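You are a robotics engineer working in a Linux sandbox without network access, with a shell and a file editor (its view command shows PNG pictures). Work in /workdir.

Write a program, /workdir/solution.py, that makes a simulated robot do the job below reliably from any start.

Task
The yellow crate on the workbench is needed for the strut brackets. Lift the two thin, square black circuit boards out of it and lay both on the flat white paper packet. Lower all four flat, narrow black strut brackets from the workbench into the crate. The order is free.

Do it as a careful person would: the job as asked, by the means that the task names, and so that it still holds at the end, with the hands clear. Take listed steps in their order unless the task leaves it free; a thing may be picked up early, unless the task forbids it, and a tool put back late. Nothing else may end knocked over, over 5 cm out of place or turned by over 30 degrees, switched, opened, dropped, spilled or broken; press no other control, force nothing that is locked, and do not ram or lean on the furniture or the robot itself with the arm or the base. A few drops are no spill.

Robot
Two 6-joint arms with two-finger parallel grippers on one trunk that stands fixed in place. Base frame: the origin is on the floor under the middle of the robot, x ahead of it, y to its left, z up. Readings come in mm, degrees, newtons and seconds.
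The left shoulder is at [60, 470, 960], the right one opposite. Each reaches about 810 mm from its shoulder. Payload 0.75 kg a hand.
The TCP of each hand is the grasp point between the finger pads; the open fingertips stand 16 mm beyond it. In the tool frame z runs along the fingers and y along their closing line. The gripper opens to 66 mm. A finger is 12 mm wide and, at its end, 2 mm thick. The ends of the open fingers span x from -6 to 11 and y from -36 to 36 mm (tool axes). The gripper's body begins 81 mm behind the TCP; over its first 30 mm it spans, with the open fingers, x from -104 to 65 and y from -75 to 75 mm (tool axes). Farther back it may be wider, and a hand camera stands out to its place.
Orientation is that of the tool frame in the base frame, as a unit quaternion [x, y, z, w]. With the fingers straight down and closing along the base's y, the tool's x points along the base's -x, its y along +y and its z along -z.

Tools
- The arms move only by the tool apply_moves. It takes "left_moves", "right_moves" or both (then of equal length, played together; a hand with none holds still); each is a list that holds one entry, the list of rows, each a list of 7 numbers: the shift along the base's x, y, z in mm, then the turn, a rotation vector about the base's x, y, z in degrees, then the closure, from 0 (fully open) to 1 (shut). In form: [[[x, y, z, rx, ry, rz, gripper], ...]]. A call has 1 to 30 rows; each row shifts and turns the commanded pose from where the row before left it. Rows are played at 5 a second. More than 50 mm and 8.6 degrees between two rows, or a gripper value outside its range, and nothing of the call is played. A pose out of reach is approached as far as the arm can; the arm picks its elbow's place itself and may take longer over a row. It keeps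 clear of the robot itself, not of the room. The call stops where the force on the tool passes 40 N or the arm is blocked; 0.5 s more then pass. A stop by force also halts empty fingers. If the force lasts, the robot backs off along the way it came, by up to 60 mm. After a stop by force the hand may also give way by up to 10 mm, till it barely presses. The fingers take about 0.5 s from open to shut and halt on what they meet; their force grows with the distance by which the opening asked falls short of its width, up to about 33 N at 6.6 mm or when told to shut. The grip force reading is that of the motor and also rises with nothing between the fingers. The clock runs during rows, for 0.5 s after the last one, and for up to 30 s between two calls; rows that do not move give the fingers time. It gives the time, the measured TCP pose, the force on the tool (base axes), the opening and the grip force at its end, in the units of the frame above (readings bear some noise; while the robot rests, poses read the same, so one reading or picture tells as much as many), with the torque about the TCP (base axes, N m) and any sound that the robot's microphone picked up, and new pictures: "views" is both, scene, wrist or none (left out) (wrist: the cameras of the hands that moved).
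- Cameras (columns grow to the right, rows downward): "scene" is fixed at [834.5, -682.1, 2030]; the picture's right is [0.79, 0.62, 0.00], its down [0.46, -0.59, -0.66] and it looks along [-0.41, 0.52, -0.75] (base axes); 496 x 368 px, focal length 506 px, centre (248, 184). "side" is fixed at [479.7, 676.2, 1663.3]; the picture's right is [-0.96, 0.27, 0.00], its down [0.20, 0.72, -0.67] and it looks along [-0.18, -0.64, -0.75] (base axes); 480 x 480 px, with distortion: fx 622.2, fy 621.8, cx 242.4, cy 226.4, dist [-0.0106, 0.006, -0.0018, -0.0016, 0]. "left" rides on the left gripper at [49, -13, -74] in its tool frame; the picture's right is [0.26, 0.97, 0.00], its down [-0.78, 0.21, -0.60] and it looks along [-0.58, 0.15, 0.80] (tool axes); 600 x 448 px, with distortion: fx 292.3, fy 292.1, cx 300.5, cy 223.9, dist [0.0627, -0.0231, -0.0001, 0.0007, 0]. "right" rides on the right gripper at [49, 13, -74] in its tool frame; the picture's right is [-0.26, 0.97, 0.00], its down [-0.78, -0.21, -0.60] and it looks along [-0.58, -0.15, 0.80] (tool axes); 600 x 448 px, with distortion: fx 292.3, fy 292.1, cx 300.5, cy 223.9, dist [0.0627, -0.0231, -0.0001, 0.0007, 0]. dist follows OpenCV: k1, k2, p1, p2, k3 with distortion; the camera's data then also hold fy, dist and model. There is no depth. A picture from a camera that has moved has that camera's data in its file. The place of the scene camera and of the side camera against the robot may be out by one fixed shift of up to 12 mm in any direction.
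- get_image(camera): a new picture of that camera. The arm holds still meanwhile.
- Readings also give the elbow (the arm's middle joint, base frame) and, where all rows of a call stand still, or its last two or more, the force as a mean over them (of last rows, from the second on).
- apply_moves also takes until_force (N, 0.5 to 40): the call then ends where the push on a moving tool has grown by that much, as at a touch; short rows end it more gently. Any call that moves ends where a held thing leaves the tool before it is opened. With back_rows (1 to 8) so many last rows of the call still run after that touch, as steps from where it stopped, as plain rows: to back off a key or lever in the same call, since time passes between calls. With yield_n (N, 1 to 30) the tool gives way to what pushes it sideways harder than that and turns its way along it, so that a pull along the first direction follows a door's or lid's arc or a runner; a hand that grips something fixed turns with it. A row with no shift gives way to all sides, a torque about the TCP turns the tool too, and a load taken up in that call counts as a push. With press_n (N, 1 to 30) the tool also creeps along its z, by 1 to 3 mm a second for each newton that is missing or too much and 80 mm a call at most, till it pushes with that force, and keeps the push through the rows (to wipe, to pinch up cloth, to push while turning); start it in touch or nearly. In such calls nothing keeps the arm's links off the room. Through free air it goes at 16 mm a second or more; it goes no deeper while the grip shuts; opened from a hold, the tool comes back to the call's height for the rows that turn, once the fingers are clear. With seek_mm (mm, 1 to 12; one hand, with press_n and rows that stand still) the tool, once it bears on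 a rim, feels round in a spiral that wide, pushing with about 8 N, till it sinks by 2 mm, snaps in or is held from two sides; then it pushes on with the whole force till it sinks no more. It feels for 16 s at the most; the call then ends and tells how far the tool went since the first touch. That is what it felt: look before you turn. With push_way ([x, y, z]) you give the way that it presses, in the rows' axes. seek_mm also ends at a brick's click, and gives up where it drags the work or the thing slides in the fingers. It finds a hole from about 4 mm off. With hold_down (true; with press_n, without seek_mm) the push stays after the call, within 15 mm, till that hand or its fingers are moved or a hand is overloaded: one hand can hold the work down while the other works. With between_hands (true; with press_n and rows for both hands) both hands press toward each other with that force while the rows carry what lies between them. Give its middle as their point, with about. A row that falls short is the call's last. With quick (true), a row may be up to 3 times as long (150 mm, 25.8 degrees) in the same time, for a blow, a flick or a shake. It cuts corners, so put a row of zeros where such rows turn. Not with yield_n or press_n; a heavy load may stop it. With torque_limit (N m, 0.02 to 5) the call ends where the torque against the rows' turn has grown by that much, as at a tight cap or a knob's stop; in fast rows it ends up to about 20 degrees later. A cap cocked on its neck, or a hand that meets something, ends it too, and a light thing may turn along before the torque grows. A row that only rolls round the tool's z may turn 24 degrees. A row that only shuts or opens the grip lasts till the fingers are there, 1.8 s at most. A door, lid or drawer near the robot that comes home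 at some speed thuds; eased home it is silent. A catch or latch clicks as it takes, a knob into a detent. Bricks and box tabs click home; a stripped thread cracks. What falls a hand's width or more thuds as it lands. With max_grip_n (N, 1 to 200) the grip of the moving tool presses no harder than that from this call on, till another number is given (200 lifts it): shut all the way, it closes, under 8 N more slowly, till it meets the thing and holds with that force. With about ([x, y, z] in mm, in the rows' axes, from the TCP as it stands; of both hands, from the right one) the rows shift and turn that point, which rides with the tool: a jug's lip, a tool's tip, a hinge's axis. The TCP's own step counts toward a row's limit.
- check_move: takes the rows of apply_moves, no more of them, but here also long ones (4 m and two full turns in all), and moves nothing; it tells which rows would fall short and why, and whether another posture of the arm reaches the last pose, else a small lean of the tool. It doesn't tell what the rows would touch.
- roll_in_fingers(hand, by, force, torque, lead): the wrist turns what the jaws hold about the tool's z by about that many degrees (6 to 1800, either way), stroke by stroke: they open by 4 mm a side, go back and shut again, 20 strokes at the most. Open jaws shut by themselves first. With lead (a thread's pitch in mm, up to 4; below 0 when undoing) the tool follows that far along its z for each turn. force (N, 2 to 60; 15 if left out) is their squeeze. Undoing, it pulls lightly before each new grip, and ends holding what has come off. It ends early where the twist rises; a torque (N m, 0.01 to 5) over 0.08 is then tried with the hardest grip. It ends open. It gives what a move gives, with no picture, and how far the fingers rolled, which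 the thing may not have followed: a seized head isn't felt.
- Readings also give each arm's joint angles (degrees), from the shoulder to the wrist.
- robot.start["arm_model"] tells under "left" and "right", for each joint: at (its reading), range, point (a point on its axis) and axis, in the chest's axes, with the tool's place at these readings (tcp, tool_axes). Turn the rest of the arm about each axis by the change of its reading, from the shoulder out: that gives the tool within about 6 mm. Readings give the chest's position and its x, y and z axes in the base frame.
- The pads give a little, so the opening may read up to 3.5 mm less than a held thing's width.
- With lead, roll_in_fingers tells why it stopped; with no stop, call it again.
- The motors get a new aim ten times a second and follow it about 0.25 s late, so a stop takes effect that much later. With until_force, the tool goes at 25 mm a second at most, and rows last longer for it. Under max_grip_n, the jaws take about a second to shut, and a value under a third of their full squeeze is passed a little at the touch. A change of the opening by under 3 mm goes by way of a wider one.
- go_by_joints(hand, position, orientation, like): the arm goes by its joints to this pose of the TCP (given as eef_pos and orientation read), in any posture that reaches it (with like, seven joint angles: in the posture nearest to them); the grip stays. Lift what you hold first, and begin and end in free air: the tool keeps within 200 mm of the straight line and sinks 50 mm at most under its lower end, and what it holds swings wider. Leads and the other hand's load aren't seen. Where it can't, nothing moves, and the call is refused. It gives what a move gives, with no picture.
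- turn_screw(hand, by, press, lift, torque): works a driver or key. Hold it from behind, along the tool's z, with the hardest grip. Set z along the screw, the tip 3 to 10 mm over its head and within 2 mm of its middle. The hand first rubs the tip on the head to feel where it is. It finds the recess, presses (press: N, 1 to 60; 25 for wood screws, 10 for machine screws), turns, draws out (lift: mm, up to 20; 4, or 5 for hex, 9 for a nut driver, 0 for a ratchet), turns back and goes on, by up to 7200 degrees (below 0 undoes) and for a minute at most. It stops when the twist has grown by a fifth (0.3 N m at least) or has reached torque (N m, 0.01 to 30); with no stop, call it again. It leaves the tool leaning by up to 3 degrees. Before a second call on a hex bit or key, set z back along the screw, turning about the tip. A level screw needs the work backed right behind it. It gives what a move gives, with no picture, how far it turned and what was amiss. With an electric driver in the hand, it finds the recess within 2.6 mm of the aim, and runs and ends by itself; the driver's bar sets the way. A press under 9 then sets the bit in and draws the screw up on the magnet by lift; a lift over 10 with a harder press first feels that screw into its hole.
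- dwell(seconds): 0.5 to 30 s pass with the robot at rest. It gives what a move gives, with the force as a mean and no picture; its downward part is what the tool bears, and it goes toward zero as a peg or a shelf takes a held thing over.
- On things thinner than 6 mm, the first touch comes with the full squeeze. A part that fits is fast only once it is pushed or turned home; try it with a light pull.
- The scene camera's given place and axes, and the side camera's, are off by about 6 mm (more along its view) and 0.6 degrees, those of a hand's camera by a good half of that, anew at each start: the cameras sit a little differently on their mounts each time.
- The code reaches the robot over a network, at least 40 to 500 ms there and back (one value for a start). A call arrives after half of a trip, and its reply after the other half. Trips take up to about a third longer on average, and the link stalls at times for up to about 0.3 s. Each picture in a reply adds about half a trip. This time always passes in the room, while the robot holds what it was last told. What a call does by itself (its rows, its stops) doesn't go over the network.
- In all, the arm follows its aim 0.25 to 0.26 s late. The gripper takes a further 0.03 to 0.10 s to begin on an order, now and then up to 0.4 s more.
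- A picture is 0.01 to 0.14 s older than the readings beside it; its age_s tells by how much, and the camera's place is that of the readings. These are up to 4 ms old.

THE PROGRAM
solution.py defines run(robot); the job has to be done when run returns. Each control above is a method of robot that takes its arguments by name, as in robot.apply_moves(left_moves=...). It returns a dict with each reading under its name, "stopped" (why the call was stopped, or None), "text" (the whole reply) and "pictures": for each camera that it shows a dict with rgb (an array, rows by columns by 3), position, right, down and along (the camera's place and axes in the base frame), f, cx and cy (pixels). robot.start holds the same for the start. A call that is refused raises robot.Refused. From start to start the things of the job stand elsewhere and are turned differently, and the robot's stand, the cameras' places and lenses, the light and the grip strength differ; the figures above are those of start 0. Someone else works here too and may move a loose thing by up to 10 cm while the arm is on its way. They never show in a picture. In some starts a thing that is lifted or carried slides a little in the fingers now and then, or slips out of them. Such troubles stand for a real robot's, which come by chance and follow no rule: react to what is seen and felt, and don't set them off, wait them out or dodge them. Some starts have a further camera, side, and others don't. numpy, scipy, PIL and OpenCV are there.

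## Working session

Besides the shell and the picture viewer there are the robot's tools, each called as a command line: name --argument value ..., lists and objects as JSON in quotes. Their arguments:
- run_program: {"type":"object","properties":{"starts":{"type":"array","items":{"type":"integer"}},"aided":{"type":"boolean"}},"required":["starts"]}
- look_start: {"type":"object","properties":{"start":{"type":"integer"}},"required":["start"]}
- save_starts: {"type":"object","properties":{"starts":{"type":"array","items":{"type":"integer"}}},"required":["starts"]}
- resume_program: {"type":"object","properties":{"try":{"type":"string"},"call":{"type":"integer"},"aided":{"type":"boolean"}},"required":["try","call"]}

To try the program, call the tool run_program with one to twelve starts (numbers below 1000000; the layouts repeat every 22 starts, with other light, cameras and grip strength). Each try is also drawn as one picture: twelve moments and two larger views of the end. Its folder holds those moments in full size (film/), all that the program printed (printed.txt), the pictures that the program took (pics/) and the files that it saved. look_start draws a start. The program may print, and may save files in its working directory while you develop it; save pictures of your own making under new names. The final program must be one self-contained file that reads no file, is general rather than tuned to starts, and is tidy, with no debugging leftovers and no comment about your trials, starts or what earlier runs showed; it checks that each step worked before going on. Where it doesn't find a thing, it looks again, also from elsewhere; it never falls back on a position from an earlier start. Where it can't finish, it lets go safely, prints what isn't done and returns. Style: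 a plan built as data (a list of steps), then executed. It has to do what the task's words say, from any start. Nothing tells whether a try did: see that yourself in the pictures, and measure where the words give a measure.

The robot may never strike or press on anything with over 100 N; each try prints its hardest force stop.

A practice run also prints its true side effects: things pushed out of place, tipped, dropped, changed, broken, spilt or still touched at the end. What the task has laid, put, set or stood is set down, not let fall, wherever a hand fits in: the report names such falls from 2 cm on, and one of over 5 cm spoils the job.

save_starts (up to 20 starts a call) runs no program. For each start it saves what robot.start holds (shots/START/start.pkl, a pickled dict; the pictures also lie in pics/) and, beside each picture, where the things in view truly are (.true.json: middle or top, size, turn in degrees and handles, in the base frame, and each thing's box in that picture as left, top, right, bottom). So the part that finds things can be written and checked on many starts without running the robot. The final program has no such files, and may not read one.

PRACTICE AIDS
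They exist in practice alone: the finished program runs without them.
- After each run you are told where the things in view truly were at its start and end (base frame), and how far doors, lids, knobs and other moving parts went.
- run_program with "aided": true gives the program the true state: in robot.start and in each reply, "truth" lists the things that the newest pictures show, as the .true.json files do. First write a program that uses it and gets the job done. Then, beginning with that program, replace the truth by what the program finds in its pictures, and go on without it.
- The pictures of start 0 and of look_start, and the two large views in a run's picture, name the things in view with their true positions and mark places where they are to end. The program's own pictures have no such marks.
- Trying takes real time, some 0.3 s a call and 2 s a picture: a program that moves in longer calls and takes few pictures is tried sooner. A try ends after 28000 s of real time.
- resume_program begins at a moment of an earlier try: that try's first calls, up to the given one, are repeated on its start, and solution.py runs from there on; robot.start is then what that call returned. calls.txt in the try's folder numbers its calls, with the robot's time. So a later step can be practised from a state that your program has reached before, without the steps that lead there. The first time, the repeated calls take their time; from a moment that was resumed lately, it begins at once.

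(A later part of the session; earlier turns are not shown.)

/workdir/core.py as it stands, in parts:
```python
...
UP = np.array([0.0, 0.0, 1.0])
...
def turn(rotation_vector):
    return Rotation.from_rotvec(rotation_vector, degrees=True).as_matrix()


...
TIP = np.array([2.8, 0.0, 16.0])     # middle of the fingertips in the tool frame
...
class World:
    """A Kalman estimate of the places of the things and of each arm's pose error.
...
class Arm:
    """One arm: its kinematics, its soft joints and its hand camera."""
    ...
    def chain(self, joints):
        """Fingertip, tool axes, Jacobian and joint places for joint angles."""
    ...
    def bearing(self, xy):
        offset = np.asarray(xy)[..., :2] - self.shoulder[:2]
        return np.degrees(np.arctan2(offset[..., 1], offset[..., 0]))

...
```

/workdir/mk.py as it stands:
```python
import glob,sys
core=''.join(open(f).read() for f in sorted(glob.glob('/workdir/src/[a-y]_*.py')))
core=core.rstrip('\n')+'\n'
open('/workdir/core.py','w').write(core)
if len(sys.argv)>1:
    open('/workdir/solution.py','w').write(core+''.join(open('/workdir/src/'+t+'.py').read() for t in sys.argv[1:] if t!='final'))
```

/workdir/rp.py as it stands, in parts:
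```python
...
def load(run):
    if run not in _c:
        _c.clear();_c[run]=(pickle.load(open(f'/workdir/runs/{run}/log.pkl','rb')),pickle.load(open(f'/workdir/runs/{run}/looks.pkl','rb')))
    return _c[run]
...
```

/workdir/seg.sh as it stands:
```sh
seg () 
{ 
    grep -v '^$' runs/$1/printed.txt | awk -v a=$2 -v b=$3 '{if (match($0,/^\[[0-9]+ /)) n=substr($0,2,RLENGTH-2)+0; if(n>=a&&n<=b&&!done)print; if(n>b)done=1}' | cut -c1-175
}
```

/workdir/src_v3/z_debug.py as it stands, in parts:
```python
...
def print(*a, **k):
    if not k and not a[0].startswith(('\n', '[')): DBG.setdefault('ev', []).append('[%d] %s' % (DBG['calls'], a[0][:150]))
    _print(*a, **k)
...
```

run_program --starts '[41,45]'

```text
start 41: the program ran to its end; ended at 308 s after 187 calls; force stops 0; side effects: none; picture: runs/025_start41/film.png
truly, at the start (base frame, mm): square sensor board middle [414.0, -20.0, 907.0], turned -90.0 degrees; white packet middle [601.0, -222.0, 902.0], turned 176.0 degrees; square sensor board middle [465.0, -20.0, 908.0], turned -90.0 degrees; strut bracket middle [477.0, -153.0, 904.0], turned 141.0 degrees; yellow crate middle [439.0, -20.0, 936.0], turned -90.0 degrees; strut bracket middle [522.0, -140.0, 904.0], turned -126.0 degrees; strut bracket middle [520.0, -184.0, 904.0], turned -127.0 degrees; strut bracket middle [469.0, -207.0, 904.0], turned -124.0 degrees
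truly, at the end (base frame, mm): square sensor board middle [592.0, -254.0, 907.0], turned -88.0 degrees; white packet middle [601.0, -224.0, 902.0], turned 176.0 degrees; square sensor board middle [602.0, -192.0, 907.0], turned -81.0 degrees; strut bracket middle [416.0, -33.0, 917.0], turned -179.0 degrees; yellow crate middle [438.0, -21.0, 935.0], turned -88.0 degrees; strut bracket middle [472.0, -11.0, 908.0], turned -158.0 degrees; strut bracket middle [415.0, -4.0, 908.0], turned -175.0 degrees; strut bracket middle [416.0, -32.0, 908.0], turned -178.0 degrees; hex driver middle [422.0, -757.0, 909.0], turned 73.0 degrees; hex driver middle [539.0, -766.0, 908.0], turned 4.0 degrees
8,-142 416,-32,-178 416,-34,182
[180 295s]   move 1 [ 451.5 -158.4 1090.    37.    10.8    0. ] off [-1.1  0.3  0.4  0.3  0.2  0.3] lead [-1.3 -2.3  0.9]
[181 296s]   opening 66.0 65.6 0.1
[182 296s] look 41 [ 452 -160 1094   37   12    1] sssssssk cr0.87/0.45 pa0.85/0.66 bo0.71/1.00 bo0.73/0.97 br0.53/1.00 br0.58/0.76 br0.86/0.39
[183 299s]   move 1 [ 558.2 -235.4 1020.    24.5   12.3    0. ] off [ 0.7  0.8 -0.3  0.4 -0.1  0.1] lead [ 0.5 -1.7  0.1]
[184 299s] look 42 [ 559 -234 1019   25   13    0] kssskkkk pa0.83/0.74 bo0.72/1.00 bo0.75/1.00
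[185 302s]   move 1 [ 385.4  -70.6 1070.    49.9   11.2    0. ] off [-0.7 -1.5  0.8 -0.3 -0.   0. ] lead [ 0.7 -1.8  0.6]
[186 302s] look 43 [ 385  -71 1072   49   11    1] sskssssk cr0.82/0.84 pa0.90/0.46 bo0.80/1.00 br0.66/0.86 br0.78/0.91 br0.68/0.36
[187 308s]   move 1 [ 299.8 -469.8 1140.     0.     0.     0. ] off [-0.1 -1.1  8.7  0.   1.6  0. ] lead [-0.9 -0.6  0.4]
The job is done.





























































































































































































































































































































































































































































































































































































































































































































































































































































































































































































































































































































































































































































































































































































































































































































































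[187] The job is done.
[187 308s] real time 671 cpu 44

start 45: the program ran to its end; ended at 299 s after 184 calls; force stops 0; side effects: none; picture: runs/025_start45/film.png
truly, at the start (base frame, mm): square sensor board middle [414.0, -70.0, 907.0], turned -90.0 degrees; white packet middle [627.0, -196.0, 902.0], turned -108.0 degrees; square sensor board middle [465.0, -70.0, 908.0], turned -90.0 degrees; strut bracket middle [477.0, -203.0, 904.0], turned 141.0 degrees; yellow crate middle [439.0, -70.0, 936.0], turned -90.0 degrees; strut bracket middle [522.0, -190.0, 904.0], turned -126.0 degrees; strut bracket middle [520.0, -233.0, 904.0], turned -127.0 degrees; strut bracket middle [469.0, -256.0, 904.0], turned -124.0 degrees
truly, at the end (base frame, mm): square sensor board middle [649.0, -215.0, 907.0], turned -45.0 degrees; white packet middle [625.0, -194.0, 902.0], turned -108.0 degrees; square sensor board middle [595.0, -192.0, 907.0], turned -39.0 degrees; strut bracket middle [408.0, -76.0, 908.0], turned -178.0 degrees; yellow crate middle [438.0, -63.0, 935.0], turned -90.0 degrees; strut bracket middle [406.0, -50.0, 908.0], turned -180.0 degrees; strut bracket middle [468.0, -44.0, 908.0], turned -178.0 degrees; strut bracket middle [468.0, -76.0, 908.0], turned 179.0 degrees
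75,-178
[177 288s]   move 1 [ 465.7 -176.2 1090.    35.7   11.     0. ] off [-1.2  1.   3.7  0.2  0.3  0.2] lead [-2.3 -0.9  0.3]
[178 289s]   opening 66.0 65.9 0.1
[179 289s] look 41 [ 465 -177 1097   36   11    0] ssssssss cr0.90/0.39 pa0.86/0.64 bo0.76/0.43 bo0.69/1.00 br0.61/0.97 br0.59/0.58 br0.63/0.46 br0.55/0.88
[180 292s]   move 1 [ 576.1 -225.7 1020.    25.8   16.3    0. ] off [-0.6  0.6 -4.2  0.2 -0.3  0. ] lead [ 0.2 -1.7  0.4]
[181 292s] look 42 [ 575 -225 1014   26   16    0] kssskkkk pa0.87/0.74 bo0.75/1.00 bo0.78/1.00
[182 295s]   move 1 [ 396.8 -108.7 1070.    47.     7.2    0. ] off [ 1.3 -0.8  2.  -0.2  0.4  0.2] lead [ 0.1 -1.2  0.5]
[183 295s] look 43 [ 398 -108 1074   47    7    0] skssssss cr0.79/0.83 bo0.74/0.52 bo0.80/0.68 br0.66/0.95 br0.77/0.76 br0.80/0.78 br0.61/0.92
[184 299s]   move 1 [ 300.1 -469.8 1140.     0.     0.     0. ] off [-3.1 -0.1  8.5  0.2  1.6 -0. ] lead [-1.2 -0.4  0.2]
The job is done.
















































































































































































































































































































































































































































































































































































































































































































































































































































































































































































































































































































































































































































































































































































































































































































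












































[184] The job is done.
[184 299s] real time 649 cpu 40
```

```bash
cd /workdir; source seg.sh; seg 025_start41 30 66; for r in 024_start41 024_start45; do echo $r; awk '{printf "%s:%s%s ", $1,$2,($4=="get_image"?"L":"")} NR==80{exit}' runs/$r/calls.txt; echo; done; ls runs/024_start41/pics | head -40 | tr '\n' ' '
```

```text
[30 56s]   move 21 [ 598.8 -252.1  938.     2.4   10.5    0.1] off [-0.2  0.7  1.5  0.   0.   0.6] lead [ 0.7 -2.4  1.2]
[31 56s] look 9 [ 598 -252  939    3   11    1] ks-kkkkk pa0.94/0.26
[32 57s]   move 1 [ 598.3 -250.9  935.1    2.1   11.9    0.6] off [ 1.8 -0.5  0.1 -0.3 -0.   0.1] lead [-2.  -1.3  0.6]
[33 59s]   settled [ 1.4 -0.3 14.6 -0.1  1.5  0.7] lead [-0.6 -1.8  1. ]
[33 59s]  aim packet 1 [ 598.3 -250.9  907.1    2.1   10.5    0.1] cost 0.2
[35 61s]   touch -1.1 off [-1.3 -0.3 -1.1  0.1  0.2 -0.1] lead [ 1.8 -2.6  1.5] F [-13.8, -6.1, 4.9]
[37 64s]   opening 46.4 46.3 0.0
[38 66s]   move 7 [ 596.7 -250.8  995.     2.2   17.8    2.5] off [-2.1  0.2 -6.9  0.3 -0.9 -0.4] lead [ 0.1 -2.6  1. ]
[39 66s] look 10 [ 595 -250  988    3   17    2] ksskkkkk pa0.92/0.56 bo0.73/1.00
[39 66s] PLACED 439,-19,0 603,-220,86 595,-251,2 464,-19,1 522,-182,-126 523,-138,-125 471,-205,-123 478,-152,141
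[40 69s]   move 1 [ 404.7  -54.6 1035.    49.8   11.3    0. ] off [-0.3  0.6  9.7  0.1  1.   0.2] lead [ 0.7 -1.7  0.6]
[41 71s]   opening 66.0 66.0 0.0
[42 71s] look 11 [ 404  -53 1046   50   12    1] ssksssks cr0.85/0.74 pa0.85/0.36 bo0.76/1.00 br0.85/0.78 br0.81/0.90 br0.82/0.95
[43 74s]   move 1 [457.3 -25.7 995.    2.   23.8   7.5] off [-1.6  0.7  0.6  0.1  0.2 -0. ] lead [ 0.9 -2.3  0.9]
[44 77s]   opening 49.0 53.2 0.8
[45 77s] look 12 [457 -24 994   2  24   8] skksssks cr0.97/0.42 bo0.82/0.93 br0.87/0.92 br0.86/0.72 br0.86/0.97
[46 80s]   move 5 [461.5 -21.2 948.1   2.   18.6   2.1] off [-1.8  1.1 -1.5  0.   0.4 -0.2] lead [ 1.1 -3.1  1.5]
[47 80s] look 13 [460 -20 947   2  19   2] kkkskkkk bo0.82/1.00
[48 82s]   move 2 [459.2 -19.3 934.1   2.1  16.5  -0.1] off [-0.2 -1.6 -0.6  0.3  0.2  0.1] lead [ 2.  -4.9  2.6]
[49 83s]   settled [-1.1  1.6 14.7 -0.2  0.7  1. ] lead [ 0.2 -2.5  1.4]
[50 83s] look 14 [462 -18 921   2  17   1] kkkskkkk bo0.80/1.00
[50 83s]   settled [-1.3  1.7 14.9 -0.2  0.8  1. ] lead [ 0.2 -2.5  1.4]
[50 83s]  aim board 3 [463.6 -19.2 906.1   2.   16.5  -0.1] cost 4.4
[52 86s]   touch 1.1 off [-1.2  0.   1.1 -0.   0.4  0.1] lead [ 3.4 -3.5  2.2] F [-17.7, -20.7, 8.8]
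[53 89s]   grip 39.4 9.6 [464.8 -19.4 907.4   2.1  17.1   0.1]
[54 91s]   move 7 [458.8 -26.1 995.    2.1  24.4   7.6] off [ 0.8 -0.6 -0.2  0.1 -0.  -0.1] lead [-1.3 -2.4  1.3]
[55 96s]   move 21 [ 602.5 -191.4  938.     8.6   17.2    0.7] off [ 0.9 -1.2 -5.3 -0.1 -0.7  0.3] lead [ 1.  -3.1  1.5]
[56 96s] look 15 [ 604 -193  932    9   17    1] kss-kkkk pa0.84/0.33 bo0.78/0.91
[57 98s]   move 1 [ 602.8 -190.4  935.7    8.4   20.     1.6] off [ 1.5 -1.1  1.8 -0.1 -0.3  0. ] lead [-2.2 -0.6  0.1]
[58 99s]   settled [ 2.4  1.5 14.5 -0.1  1.9  0.5] lead [ 1.1 -2.9  1.7]
[58 99s]  aim packet 1 [ 602.8 -190.4  907.7    8.4   17.2    0.7] cost 0.7
[60 102s]   touch -0.9 off [ 1.3  1.6 -0.9  0.2  0.3  0. ] lead [ 1.6 -2.6  1.4] F [-24.7, -12.8, 1.5]
[62 104s]   opening 46.4 46.2 0.1
[63 107s]   move 7 [ 602.  -188.8  995.     8.8   25.     3.2] off [-0.9 -0.9 -3.   0.1 -0.3 -0.2] lead [ 1.  -3.3  1.6]
[64 107s] look 16 [ 601 -189  993    9   25    3] kssskkkk pa0.87/0.49 bo0.71/0.80 bo0.75/0.84
[64 107s] PLACED 438,-19,2 604,-220,86 596,-251,2 605,-188,9 523,-182,-126 524,-138,-125 472,-204,-123 479,-151,141
[65 111s]   move 1 [ 471.9 -204.8  995.    56.9    7.7    0.1] off [ 0.8 -1.4  8.9 -0.1  0.5  0.3] lead [-2.1 -0.   0.1]
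[66 113s]   opening 28.0 28.4 0.0
024_start41
1:0.1L 2:4.8L 3:7.7 4:7.8L 5:11.7 6:11.8L 7:15.1 8:15.2L 9:19.3 10:19.3L 11:22.3 12:22.4L 13:25.8 14:27.2 15:27.3L 16:29.9 17:30.0L 18:31.6 19:32.8 20:32.9L 21:35.0 22:35.9 23:38.5 24:41.1 25:46.5 26:46.5L 27:47.8 28:49.0 29:50.8 30:51.7 31:52.5 32:53.9 33:56.0 34:56.1L 35:59.2 36:60.6 37:60.6L 38:63.9 39:66.6 40:66.7L 41:69.4 42:69.5L 43:71.2 44:72.8 45:74.8 46:77.4 47:78.8 48:78.8L 49:82.0 50:84.1 51:84.2L 52:87.2 53:87.3L 54:89.0 55:90.2 56:91.4 57:92.5 58:93.7 59:94.9 60:95.0L 61:96.5 62:97.7 63:98.8 64:100.7 65:101.8 66:104.5 67:107.1 68:112.3 69:112.4L 70:114.3 71:115.4 72:116.6 73:117.9 74:119.0 75:120.8 76:121.8 77:122.5 78:124.1 79:126.3 80:126.5L 
024_start45
1:0.2L 2:4.6L 3:7.0 4:7.1L 5:11.7 6:11.8L 7:15.1 8:15.3L 9:18.9 10:19.1L 11:22.6 12:22.7L 13:26.0 14:27.5 15:27.6L 16:30.6 17:30.7L 18:32.7 19:33.9 20:35.1 21:35.3L 22:37.5 23:38.5 24:41.1 25:43.9 26:49.2 27:49.3L 28:50.7 29:52.0 30:53.8 31:54.8 32:55.7 33:57.1 34:59.4 35:59.5L 36:62.4 37:63.8 38:64.0L 39:67.1 40:69.0 41:69.1L 42:72.1 43:72.2L 44:74.0 45:75.4 46:75.5L 47:77.8 48:78.8 49:81.5 50:84.2 51:89.5 52:89.6L 53:91.2 54:92.5 55:94.3 56:99.1 57:99.2L 58:100.7 59:101.9 60:103.1 61:105.0 62:106.0 63:107.1 64:108.1 65:108.9 66:110.7 67:112.9 68:113.1L 69:116.1 70:118.1 71:118.2L 72:121.3 73:121.5L 74:123.3 75:124.5 76:124.7L 77:127.0 78:128.0 79:131.2 80:133.7 
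000_left.json 000_left.png 000_right.json 000_right.png 000_scene.json 000_scene.png 000_side.json 000_side.png 001_side.json 001_side.png 002_scene.json 002_scene.png 004_right.json 004_right.png 007_right.json 007_right.png 009_right.json 009_right.png 012_right.json 012_right.png 014_right.json 014_right.png 018_right.json 018_right.png 020_right.json 020_right.png 024_right.json 024_right.png 032_right.json 032_right.png 041_right.json 041_right.png 045_right.json 045_right.png 049_right.json 049_right.png 051_right.json 051_right.png 059_right.json 059_right.png 
```

```bash
cd /workdir; cat > solution.py <<'EOF'
def run(robot):
    print(robot.start['text'][:1500])
EOF
```

```text
(no output)
```

resume_program --try "024_start41" --call 45

```text
start 41: the program ran to its end; ended at 75 s after 0 calls; force stops 1, the hardest at 40 N; side effects: none; picture: runs/026_start41/film.png
truly, at the start (base frame, mm): square sensor board middle [414.0, -20.0, 907.0], turned -90.0 degrees; white packet middle [601.0, -222.0, 902.0], turned 176.0 degrees; square sensor board middle [465.0, -20.0, 908.0], turned -90.0 degrees; strut bracket middle [477.0, -153.0, 904.0], turned 141.0 degrees; yellow crate middle [439.0, -20.0, 936.0], turned -90.0 degrees; strut bracket middle [522.0, -140.0, 904.0], turned -126.0 degrees; strut bracket middle [520.0, -184.0, 904.0], turned -127.0 degrees; strut bracket middle [469.0, -207.0, 904.0], turned -124.0 degrees
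truly, at the end (base frame, mm): square sensor board middle [592.0, -254.0, 907.0], turned -88.0 degrees; white packet middle [601.0, -222.0, 902.0], turned 176.0 degrees; square sensor board middle [463.0, -18.0, 906.0], turned -89.0 degrees; strut bracket middle [477.0, -153.0, 904.0], turned 141.0 degrees; yellow crate middle [438.0, -18.0, 935.0], turned -89.0 degrees; strut bracket middle [522.0, -140.0, 904.0], turned -126.0 degrees; strut bracket middle [520.0, -184.0, 904.0], turned -127.0 degrees; strut bracket middle [469.0, -207.0, 904.0], turned -124.0 degrees; nut bag middle [598.0, 34.0, 909.0], turned -63.0 degrees; parachute pod middle [853.0, -68.0, 955.0], turned -62.0 degrees; round pod lid middle [853.0, -68.0, 1014.0], turned -62.0 degrees
time_s: 74.8
left_eef_pos: [300.0, 470.4, 1157.9]
left_orientation: [-0.001, 1.0, 0.001, -0.004]
left_wrist_force: [0.1, -0.3, -0.6]
left_ft_torque: [0.01, 0.01, 0.02]
left_opening: 66.0
left_grasp_force: 0.1
left_joint angles: [0.0, -19.3, 0.0, 90.9, -0.1, 108.9, 0.0]
left_elbow: [17.1, 470.1, 1263.1]
right_eef_pos: [460.0, -31.9, 997.4]
right_orientation: [0.001, 0.982, 0.073, 0.175]
right_wrist_force: [-12.1, -16.4, -7.1]
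right_ft_torque: [0.21, 0.0, 0.05]
right_opening: 49.2
right_grasp_force: 0.0
right_joint angles: [51.0, 36.9, 0.0, 49.6, -10.5, 74.4, 52.2]
right_elbow: [202.8, -292.9, 1164.1]
right joints allow a turn about the tool's z of: [120.0, -220.0]
chest position: [-0.2, 0.2, 959.9]
chest axes: [[1.0, 0.0, 0.0], [0.0, 1.0, 0.0], [0.0, 0.0, 1.0]]
stops so far: 1, the hardest at 40 N
```

resume_program --try "024_start45" --call 54

```text
start 45: the program ran to its end; ended at 93 s after 0 calls; force stops 1, the hardest at 40 N; side effects: table part is still touched; picture: runs/027_start45/film.png
truly, at the start (base frame, mm): square sensor board middle [414.0, -70.0, 907.0], turned -90.0 degrees; white packet middle [627.0, -196.0, 902.0], turned -108.0 degrees; square sensor board middle [465.0, -70.0, 908.0], turned -90.0 degrees; strut bracket middle [477.0, -203.0, 904.0], turned 141.0 degrees; yellow crate middle [439.0, -70.0, 936.0], turned -90.0 degrees; strut bracket middle [522.0, -190.0, 904.0], turned -126.0 degrees; strut bracket middle [520.0, -233.0, 904.0], turned -127.0 degrees; strut bracket middle [469.0, -256.0, 904.0], turned -124.0 degrees
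truly, at the end (base frame, mm): square sensor board middle [645.0, -216.0, 927.0], turned -45.0 degrees; white packet middle [625.0, -195.0, 902.0], turned -108.0 degrees; square sensor board middle [598.0, -192.0, 907.0], turned -37.0 degrees; strut bracket middle [477.0, -203.0, 904.0], turned 141.0 degrees; yellow crate middle [439.0, -68.0, 935.0], turned -89.0 degrees; strut bracket middle [522.0, -190.0, 904.0], turned -126.0 degrees; strut bracket middle [520.0, -233.0, 904.0], turned -127.0 degrees; strut bracket middle [469.0, -256.0, 904.0], turned -124.0 degrees; nut bag middle [599.0, -16.0, 909.0], turned -63.0 degrees; parachute pod middle [853.0, -118.0, 955.0], turned -62.0 degrees; round pod lid middle [853.0, -118.0, 1014.0], turned -62.0 degrees
time_s: 92.5
left_eef_pos: [300.3, 469.9, 1158.1]
left_orientation: [0.002, 1.0, 0.0, -0.004]
left_wrist_force: [0.0, -0.4, -0.1]
left_mean force: [0.02, -0.21, -0.1]
left_ft_torque: [0.03, 0.0, -0.03]
left_opening: 65.9
left_grasp_force: 0.0
left_joint angles: [0.1, -19.2, 0.0, 90.7, -0.1, 109.0, -0.2]
left_elbow: [18.0, 470.0, 1263.1]
right_eef_pos: [643.9, -217.8, 939.4]
right_orientation: [-0.407, 0.898, 0.021, 0.168]
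right_wrist_force: [-27.8, -11.8, -6.8]
right_mean force: [-28.79, -12.18, -7.24]
right_ft_torque: [0.23, -0.33, -0.03]
right_opening: 39.2
right_grasp_force: 12.1
right_joint angles: [22.4, 51.5, 0.0, 33.3, 3.1, 76.1, -26.7]
right_elbow: [311.1, -366.2, 1100.2]
right joints allow a turn about the tool's z of: [200.0, -140.0]
chest position: [0.1, 0.2, 960.0]
chest axes: [[1.0, 0.0, 0.0], [0.0, 1.0, 0.0], [0.0, 0.0, 1.0]]
stops so far: 1, the hardest at 40 N
```

```bash
cd /workdir; python3 mk.py final; cat > t22.py <<'EOF'
import pickle,sys,glob,numpy as np,os
rows=[]
for f in sorted(glob.glob('runs/02[0-5]_*/log.pkl')):
    L=pickle.load(open(f,'rb'));R=[]
    for i,(n,k,r) in enumerate(L):
        if n!='apply_moves': continue
        side='left' if 'left_moves' in k else 'right'
        F=np.array(r[side+'_wrist_force']);j=r[side+'_joint angles'];p=r[side+'_eef_pos']
        R.append((j[3],np.linalg.norm(F),np.linalg.norm(F[:2]),p[2],i))
        if r['stopped'] and 'force' in r['stopped']: print('   STOP',f,i,r['stopped'][:30],F,p,j)
    R=np.array(R);rows.append(R)
    k=R[:,1].argmax()
    print(f.split('/')[1],'min elbow %.0f'%R[:,0].min(),'max F %.0f at elbow %.0f z %.0f call %d'%(R[k,1],R[k,0],R[k,3],R[k,4]), 'n>30:',(R[:,1]>30).sum())
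R=np.concatenate(rows)
for a in range(15,100,5):
    s=R[(R[:,0]>=a)&(R[:,0]<a+5)]
    if len(s): print(a,len(s),np.percentile(s[:,1],[50,90,99,100]).round(0))
EOF
python3 t22.py
```

```text
020_start22 min elbow 50 max F 30 at elbow 51 z 1012 call 144 n>30: 1
020_start24 min elbow 42 max F 32 at elbow 49 z 951 call 53 n>30: 4
020_start25 min elbow 29 max F 33 at elbow 31 z 921 call 73 n>30: 12
020_start27 min elbow 45 max F 35 at elbow 51 z 1014 call 101 n>30: 16
020_start28 min elbow 39 max F 33 at elbow 50 z 945 call 102 n>30: 7
020_start34 min elbow 35 max F 32 at elbow 42 z 933 call 23 n>30: 2
021_start0 min elbow 49 max F 29 at elbow 51 z 1010 call 78 n>30: 0
021_start13 min elbow 46 max F 31 at elbow 53 z 925 call 19 n>30: 3
021_start14 min elbow 40 max F 34 at elbow 50 z 935 call 20 n>30: 7
021_start21 min elbow 37 max F 35 at elbow 37 z 950 call 53 n>30: 12
021_start23 min elbow 32 max F 37 at elbow 32 z 942 call 64 n>30: 7
021_start8 min elbow 36 max F 33 at elbow 37 z 946 call 31 n>30: 6
022_start16 min elbow 40 max F 35 at elbow 48 z 950 call 215 n>30: 8
022_start17 min elbow 36 max F 31 at elbow 47 z 953 call 127 n>30: 3
022_start23 min elbow 25 max F 39 at elbow 40 z 937 call 569 n>30: 45
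022_start8 min elbow 34 max F 38 at elbow 39 z 947 call 77 n>30: 12
023_start16 min elbow 48 max F 30 at elbow 48 z 1045 call 73 n>30: 2
023_start17 min elbow 37 max F 36 at elbow 67 z 934 call 140 n>30: 4
023_start18 min elbow 21 max F 36 at elbow 38 z 945 call 70 n>30: 31
   STOP runs/023_start19/log.pkl 74 stopped in row 4 (right hand): [-21.3 -25.   -7.9] [466.3, -25.3, 936.7] [51.1, 47.1, 0.0, 41.2, -10.6, 79.8, 52.5]
023_start19 min elbow 34 max F 40 at elbow 40 z 932 call 64 n>30: 33
023_start23 min elbow 17 max F 40 at elbow 41 z 938 call 137 n>30: 21
023_start8 min elbow 32 max F 37 at elbow 41 z 938 call 43 n>30: 24
025_start41 min elbow 38 max F 40 at elbow 40 z 938 call 139 n>30: 32
025_start45 min elbow 31 max F 38 at elbow 31 z 950 call 56 n>30: 20
15 3 [25. 27. 28. 28.]
20 13 [15. 25. 26. 26.]
25 11 [19. 28. 36. 37.]
30 39 [28. 37. 38. 38.]
35 102 [27. 35. 39. 40.]
40 222 [22. 32. 37. 40.]
45 856 [23. 31. 35. 36.]
50 1283 [20. 29. 34. 35.]
55 355 [17. 28. 31. 32.]
60 256 [13. 26. 28. 30.]
65 187 [12. 23. 29. 36.]
70 154 [11. 20. 24. 26.]
75 171 [12. 20. 24. 24.]
80 87 [13. 19. 23. 24.]
85 70 [10. 17. 18. 19.]
90 128 [10. 16. 19. 21.]
95 66 [11. 14. 16. 16.]
```

```bash
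cd /workdir; cat > t23.py <<'EOF'
import pickle,sys,glob,numpy as np,os
from core import *
np.set_printoptions(precision=2,suppress=True,linewidth=200)
class R: pass
for f in sorted(glob.glob('runs/01[5-9]_*/log.pkl')+glob.glob('runs/02[0-5]_*/log.pkl')):
    try: L=pickle.load(open(f,'rb'))
    except Exception: continue
    rb=R();rb.start=L[0][2];w=World();arms={s:Arm(rb,s,w) for s in('left','right')};T=[]
    for i,(n,k,r) in enumerate(L):
        if n!='apply_moves': continue
        side='left' if 'left_moves' in k else 'right';a=arms[side]
        j=np.delete(r[side+'_joint angles'],2)
        tip,axes,J,piv=a.chain(j);tcp=tip-axes@TIP
        F=np.array(r[side+'_wrist_force']);M=np.array(r[side+'_ft_torque'])
        sp=J[3:].T
        tau=(np.cross(sp,(tcp-piv)/1000)@F)+sp@M
        T.append(np.r_[tau,r[side+'_joint angles'][3],np.linalg.norm(F)])
    T=np.array(T);s=T[(T[:,6]<55)&(T[:,6]>35)]
    if len(s)>20: print(f.split('/')[1],len(s),'sh',np.percentile(s[:,1],[3,97]),'el',np.percentile(s[:,2],[3,97]),'base',np.percentile(s[:,0],[3,97]),'wr',np.percentile(s[:,4],[3,97]),'max F*sin %.1f'%np.percentile(s[:,7]*np.sin(np.radians(s[:,6])),98))
EOF
python3 t23.py
```

```text
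015_start24 36 sh [-6.42  3.27] el [-7.54  6.82] base [-1.04  1.04] wr [-5.7   5.31] max F*sin 23.0
015_start25 66 sh [-7.92  4.21] el [-8.59  7.43] base [-1.34  1.65] wr [-5.19  5.72] max F*sin 22.4
015_start26 34 sh [-5.49  3.89] el [-7.32  7.06] base [-0.9   0.71] wr [-5.51  5.33] max F*sin 23.1
015_start27 54 sh [-8.46  4.14] el [-9.38  7.7 ] base [-1.26  1.04] wr [-4.91  5.78] max F*sin 24.3
015_start28 48 sh [-6.52  4.4 ] el [-7.74  7.23] base [-1.68  1.45] wr [-4.18  5.38] max F*sin 21.4
015_start29 63 sh [-7.18  5.08] el [-9.26  8.18] base [-1.3  1. ] wr [-6.06  5.94] max F*sin 25.4
019_start24 265 sh [-5.93  4.22] el [-6.78  6.55] base [-0.87  1.03] wr [-5.68  5.04] max F*sin 23.3
019_start26 158 sh [-4.51  3.81] el [-6.84  6.88] base [-0.79  0.75] wr [-5.61  5.1 ] max F*sin 23.3
020_start24 530 sh [-2.06  3.72] el [-5.11  6.57] base [-1.38  1.22] wr [-3.86  4.88] max F*sin 20.8
020_start25 55 sh [-4.14  4.22] el [-6.83  7.41] base [-1.13  1.23] wr [-5.76  5.81] max F*sin 23.6
020_start27 75 sh [-3.61  4.6 ] el [-7.72  7.8 ] base [-1.05  0.95] wr [-6.4   5.93] max F*sin 26.7
020_start28 90 sh [-5.87  4.12] el [-6.82  7.  ] base [-1.71  1.49] wr [-5.57  5.48] max F*sin 24.4
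020_start34 83 sh [-6.15  4.12] el [-6.57  6.65] base [-0.84  1.  ] wr [-5.27  5.56] max F*sin 22.5
021_start13 79 sh [-4.83  3.73] el [-7.05  6.89] base [-1.66  1.3 ] wr [-5.43  5.31] max F*sin 24.2
021_start14 88 sh [-4.65  3.97] el [-7.12  7.17] base [-1.33  1.24] wr [-5.91  5.57] max F*sin 25.1
021_start21 81 sh [-3.84  4.6 ] el [-7.15  7.65] base [-1.6  1.3] wr [-5.99  5.83] max F*sin 25.0
021_start23 37 sh [-3.47  4.74] el [-7.76  7.8 ] base [-1.13  0.89] wr [-6.31  5.66] max F*sin 26.7
021_start8 24 sh [-7.43  4.05] el [-6.88  7.28] base [-2.   1.3] wr [-5.91  6.13] max F*sin 24.3
022_start16 48 sh [-5.58  4.47] el [-7.29  8.09] base [-1.14  0.7 ] wr [-5.84  5.95] max F*sin 25.5
022_start17 107 sh [-4.09  3.8 ] el [-6.61  6.63] base [-1.19  1.03] wr [-5.61  5.33] max F*sin 23.3
022_start23 205 sh [-4.72  4.58] el [-7.64  7.79] base [-1.7   1.32] wr [-6.18  6.01] max F*sin 26.3
022_start8 76 sh [-3.29  4.62] el [-6.97  7.18] base [-1.8   1.38] wr [-5.77  5.98] max F*sin 23.8
023_start16 35 sh [-2.04  4.05] el [-6.17  7.53] base [-0.78  0.82] wr [-4.96  5.51] max F*sin 23.4
023_start17 97 sh [-5.37  3.98] el [-6.55  6.61] base [-1.07  0.89] wr [-5.51  5.06] max F*sin 23.1
023_start18 106 sh [-7.02  4.94] el [-7.6  8.3] base [-1.25  1.09] wr [-6.15  6.4 ] max F*sin 25.6
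023_start19 140 sh [-5.87  5.17] el [-8.3   8.11] base [-1.27  1.16] wr [-6.27  6.32] max F*sin 26.1
023_start23 132 sh [-6.57  4.65] el [-6.89  7.88] base [-1.35  0.82] wr [-6.01  5.89] max F*sin 24.9
023_start8 154 sh [-6.35  4.48] el [-7.18  7.24] base [-1.73  1.23] wr [-5.81  5.84] max F*sin 24.3
025_start41 118 sh [-5.79  4.82] el [-8.03  8.45] base [-0.94  0.96] wr [-6.56  6.48] max F*sin 26.3
025_start45 84 sh [-3.96  4.83] el [-7.43  7.92] base [-1.14  1.  ] wr [-5.97  6.21] max F*sin 25.1
```

```bash
cd /workdir; cat > t24.py <<'EOF'
import pickle,sys,glob,numpy as np,os
from core import *
np.set_printoptions(precision=1,suppress=True,linewidth=200)
class R: pass
for f in ['runs/025_start41/log.pkl','runs/025_start45/log.pkl','runs/023_start19/log.pkl']:
    L=pickle.load(open(f,'rb'))
    rb=R();rb.start=L[0][2];w=World();arms={s:Arm(rb,s,w) for s in('left','right')};prev=None
    a=arms['right'];print(f,a.upper_arm,a.forearm,a.hand_length,a.longest)
    for i,(n,k,r) in enumerate(L):
        if n!='apply_moves' or 'right_moves' not in k: continue
        j=np.delete(r['right_joint angles'],2)
        tip,axes,J,piv=a.chain(j);F=np.array(r['right_wrist_force'])
        b=a.bearing(tip);Fl=F@turn(UP*b)
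        if prev is not None and np.linalg.norm(F)>33.5: print(i,'rows',len(k['right_moves'][0]),'dq',(j-prev)[[1,2,4]],'el',j[2],'stretch %.0f'%np.linalg.norm(piv[4]-a.shoulder),'F',Fl,'%.0f'%np.linalg.norm(F),'z %.0f'%tip[2])
        prev=j
EOF
python3 t24.py
```

```text
runs/025_start41/log.pkl 305.83672114381557 299.9808327210257 215.82930075081154 599.8175538648413
18 rows 4 dq [ 4.9 -6.5  5. ] el 44.5 stretch 580 F [-32.8  -0.8  -8.8] 34 z 932
24 rows 3 dq [-0.1  0.5 -0.2] el 46.1 stretch 578 F [35.9  0.8  4. ] 36 z 914
25 rows 3 dq [-0.6  0.5  0. ] el 46.6 stretch 577 F [35.1 -0.2  3.4] 35 z 917
32 rows 2 dq [-0.6  2.1 -2.4] el 48.9 stretch 573 F [35.  -0.3  4.7] 35 z 934
46 rows 9 dq [  9.9 -10.4   8.3] el 42.0 stretch 584 F [-33.4  -2.   -8.5] 35 z 944
48 rows 4 dq [ 3.2 -3.8  3.3] el 38.2 stretch 589 F [-36.2  -1.8  -8. ] 37 z 930
55 rows 23 dq [10.3 -8.8  3.7] el 43.6 stretch 582 F [-33.4   0.3  -7.9] 34 z 931
57 rows 2 dq [-3.3  5.6 -5.3] el 49.2 stretch 573 F [35.1 -0.4  3.7] 35 z 936
85 rows 3 dq [-0.4  0.6 -0.3] el 49.6 stretch 572 F [34.   0.6  3.7] 34 z 919
130 rows 9 dq [-9.4 -0.6  1. ] el 50.3 stretch 571 F [33.1 -0.2  7.9] 34 z 999
137 rows 3 dq [ 5.4 -8.   5.3] el 41.2 stretch 585 F [-35.6  -0.2  -7.3] 36 z 921
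138 rows 3 dq [ 0.9 -1.5  1.5] el 39.7 stretch 587 F [-35.1  -0.3  -7. ] 36 z 919
139 rows 3 dq [-0.6  0.6 -0.9] el 40.3 stretch 586 F [39.3  0.8  3.8] 40 z 922
runs/025_start45/log.pkl 305.80969572595313 300.0061666032883 215.82962450299848 599.8158623292414
30 rows 23 dq [ 10.5 -11.3   0. ] el 40.1 stretch 587 F [-34.6   1.8  -7.8] 36 z 942
32 rows 2 dq [-5.3  9.9 -8.1] el 50.0 stretch 572 F [35.1 -0.4  4.4] 35 z 944
56 rows 23 dq [ 17.2 -19.4 -13.4] el 30.6 stretch 597 F [-36.8   1.3  -8.4] 38 z 935
58 rows 2 dq [ -7.3  14.5 -11. ] el 45.1 stretch 580 F [35.1  0.4  3.9] 35 z 936
59 rows 3 dq [ 4.6 -7.5  5.4] el 37.6 stretch 590 F [-34.3   0.7  -6.8] 35 z 927
63 rows 2 dq [ 0.2 -0.3  0.1] el 36.4 stretch 591 F [-33.7  -0.6   0.5] 34 z 906
runs/023_start19/log.pkl 305.88339281497457 299.97468226502053 215.73030339203095 599.8580750799952
9 rows 10 dq [ 0.8 -3.2  2.1] el 43.7 stretch 582 F [-30.8  -1.1 -13.5] 34 z 1038
24 rows 4 dq [ 3.  -3.2  1.8] el 42.6 stretch 583 F [-33.2  -0.3  -7.4] 34 z 933
35 rows 9 dq [-12.9   7.   -6.3] el 50.9 stretch 570 F [32.8  0.1  7.8] 34 z 998
45 rows 2 dq [-2.3  5.  -5.5] el 50.2 stretch 571 F [34.5  0.   5. ] 35 z 934
53 rows 8 dq [-9.6  1.1 -0.7] el 49.9 stretch 572 F [33.5 -0.7  7.4] 34 z 998
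61 rows 9 dq [ 8.6 -8.4  5.8] el 42.5 stretch 583 F [-33.9  -1.6  -7.5] 35 z 947
63 rows 4 dq [ 6.1 -8.4  6.1] el 34.1 stretch 594 F [-36.1  -2.   -7.3] 37 z 928
64 rows 3 dq [-1.8  5.8 -5.2] el 39.9 stretch 587 F [39.3  3.   3.7] 40 z 916
74 rows 9 dq [-2.7  2.1 -1.3] el 41.2 stretch 585 F [-32.8  -1.1  -7.9] 34 z 921
77 rows 23 dq [ 8.  -5.8  3. ] el 44.0 stretch 581 F [-34.    0.6  -7.1] 35 z 930
143 rows 12 dq [-4.4 -6.2 10.1] el 46.9 stretch 577 F [32.5 -0.4 12.6] 35 z 1060
```

```bash
cd /workdir; cp core.py core_v3.py; cat truths.py | head -30; cat t18.py | head -40; ls shots | tr '\n' ' '
```

```text
import json,pickle,glob,numpy as np
def things(s):
    out={}
    for c in ['scene','left','right','side']:
        try: t=json.load(open(f'shots/{s}/pics/000_{c}.true.json'))
        except FileNotFoundError: continue
        for th in t['things']:
            out[(th['name'],tuple(th['centre']))]=th
    return list(out.values())
if __name__=='__main__':
  for s in range(40):
    st=pickle.load(open(f'shots/{s}/start.pkl','rb'))
    print('==',s,list(st['pictures']),st['left_eef_pos'],st['right_eef_pos'],st['chest position'],st['pictures']['scene']['position'],st['pictures']['scene']['f'], st['pictures'].get('side',{}).get('position'))
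    for th in sorted(things(s),key=lambda t:t['name']):
        if th['name'] in('lock nut','round pod lid'): continue
        print('   ',th['name'],th['centre'],th['size'],th['yaw'],th['tilt'],th['foot_top_z'])
import pickle,sys,importlib,numpy as np
C=importlib.import_module(sys.argv[1])
from truths import things
NAMES={'yellow crate':'crate','white packet':'packet','square sensor board':'board','strut bracket':'bracket'}
class R: pass
S={}
for s in range(40):
    st=pickle.load(open(f'shots/{s}/start.pkl','rb'));r=R();r.start=st;T=things(s)
    for cam in('scene','side'):
        if cam not in st['pictures']: continue
        w=C.World();arms=[C.Arm(r,h,w) for h in('left','right')]
        v=C.View(st['pictures'][cam])
        for a in arms: a.blank_out_in(v)
        w.discover(v,C.CRATE,np.array([450,0]),600)
        if w.crate.known:
            for k in C.KINDS[1:]: w.discover(v,k,w.crate.xy,420 if k is C.PACKET else 320)
        for t in w.things:
            c=[x for x in T if NAMES.get(x['name'])==t.kind.name]
            d=S.setdefault((cam,t.kind.name),dict(ok=0,miss=0,wrong=[],yaw=[]))
            if not t.known: d['miss']+=1;continue
            x=min(c,key=lambda x:np.linalg.norm(x['centre'][:2]-t.xy))
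            e=np.linalg.norm(t.xy-x['centre'][:2]);a=abs(C.wrap(t.place[2]-x['yaw']-(0 if t.kind is C.BRACKET else 90),min(t.kind.symmetry,180)))
            if e>45 or (t.kind.count==1 and a>15): d['wrong'].append((s,int(e),int(a)))
            else: d['ok']+=1;d['yaw'].append((e,a))
for k,d in S.items(): print(sys.argv[1],k,d['ok'],d['miss'],d['wrong'],np.percentile(d['yaw'],[50,100],axis=0).round().tolist() if d['yaw'] else '')
0 1 10 11 12 13 14 15 16 17 18 19 2 20 21 22 23 24 25 26 27 28 29 3 30 31 32 33 34 35 36 37 38 39 4 5 6 7 8 9 
```

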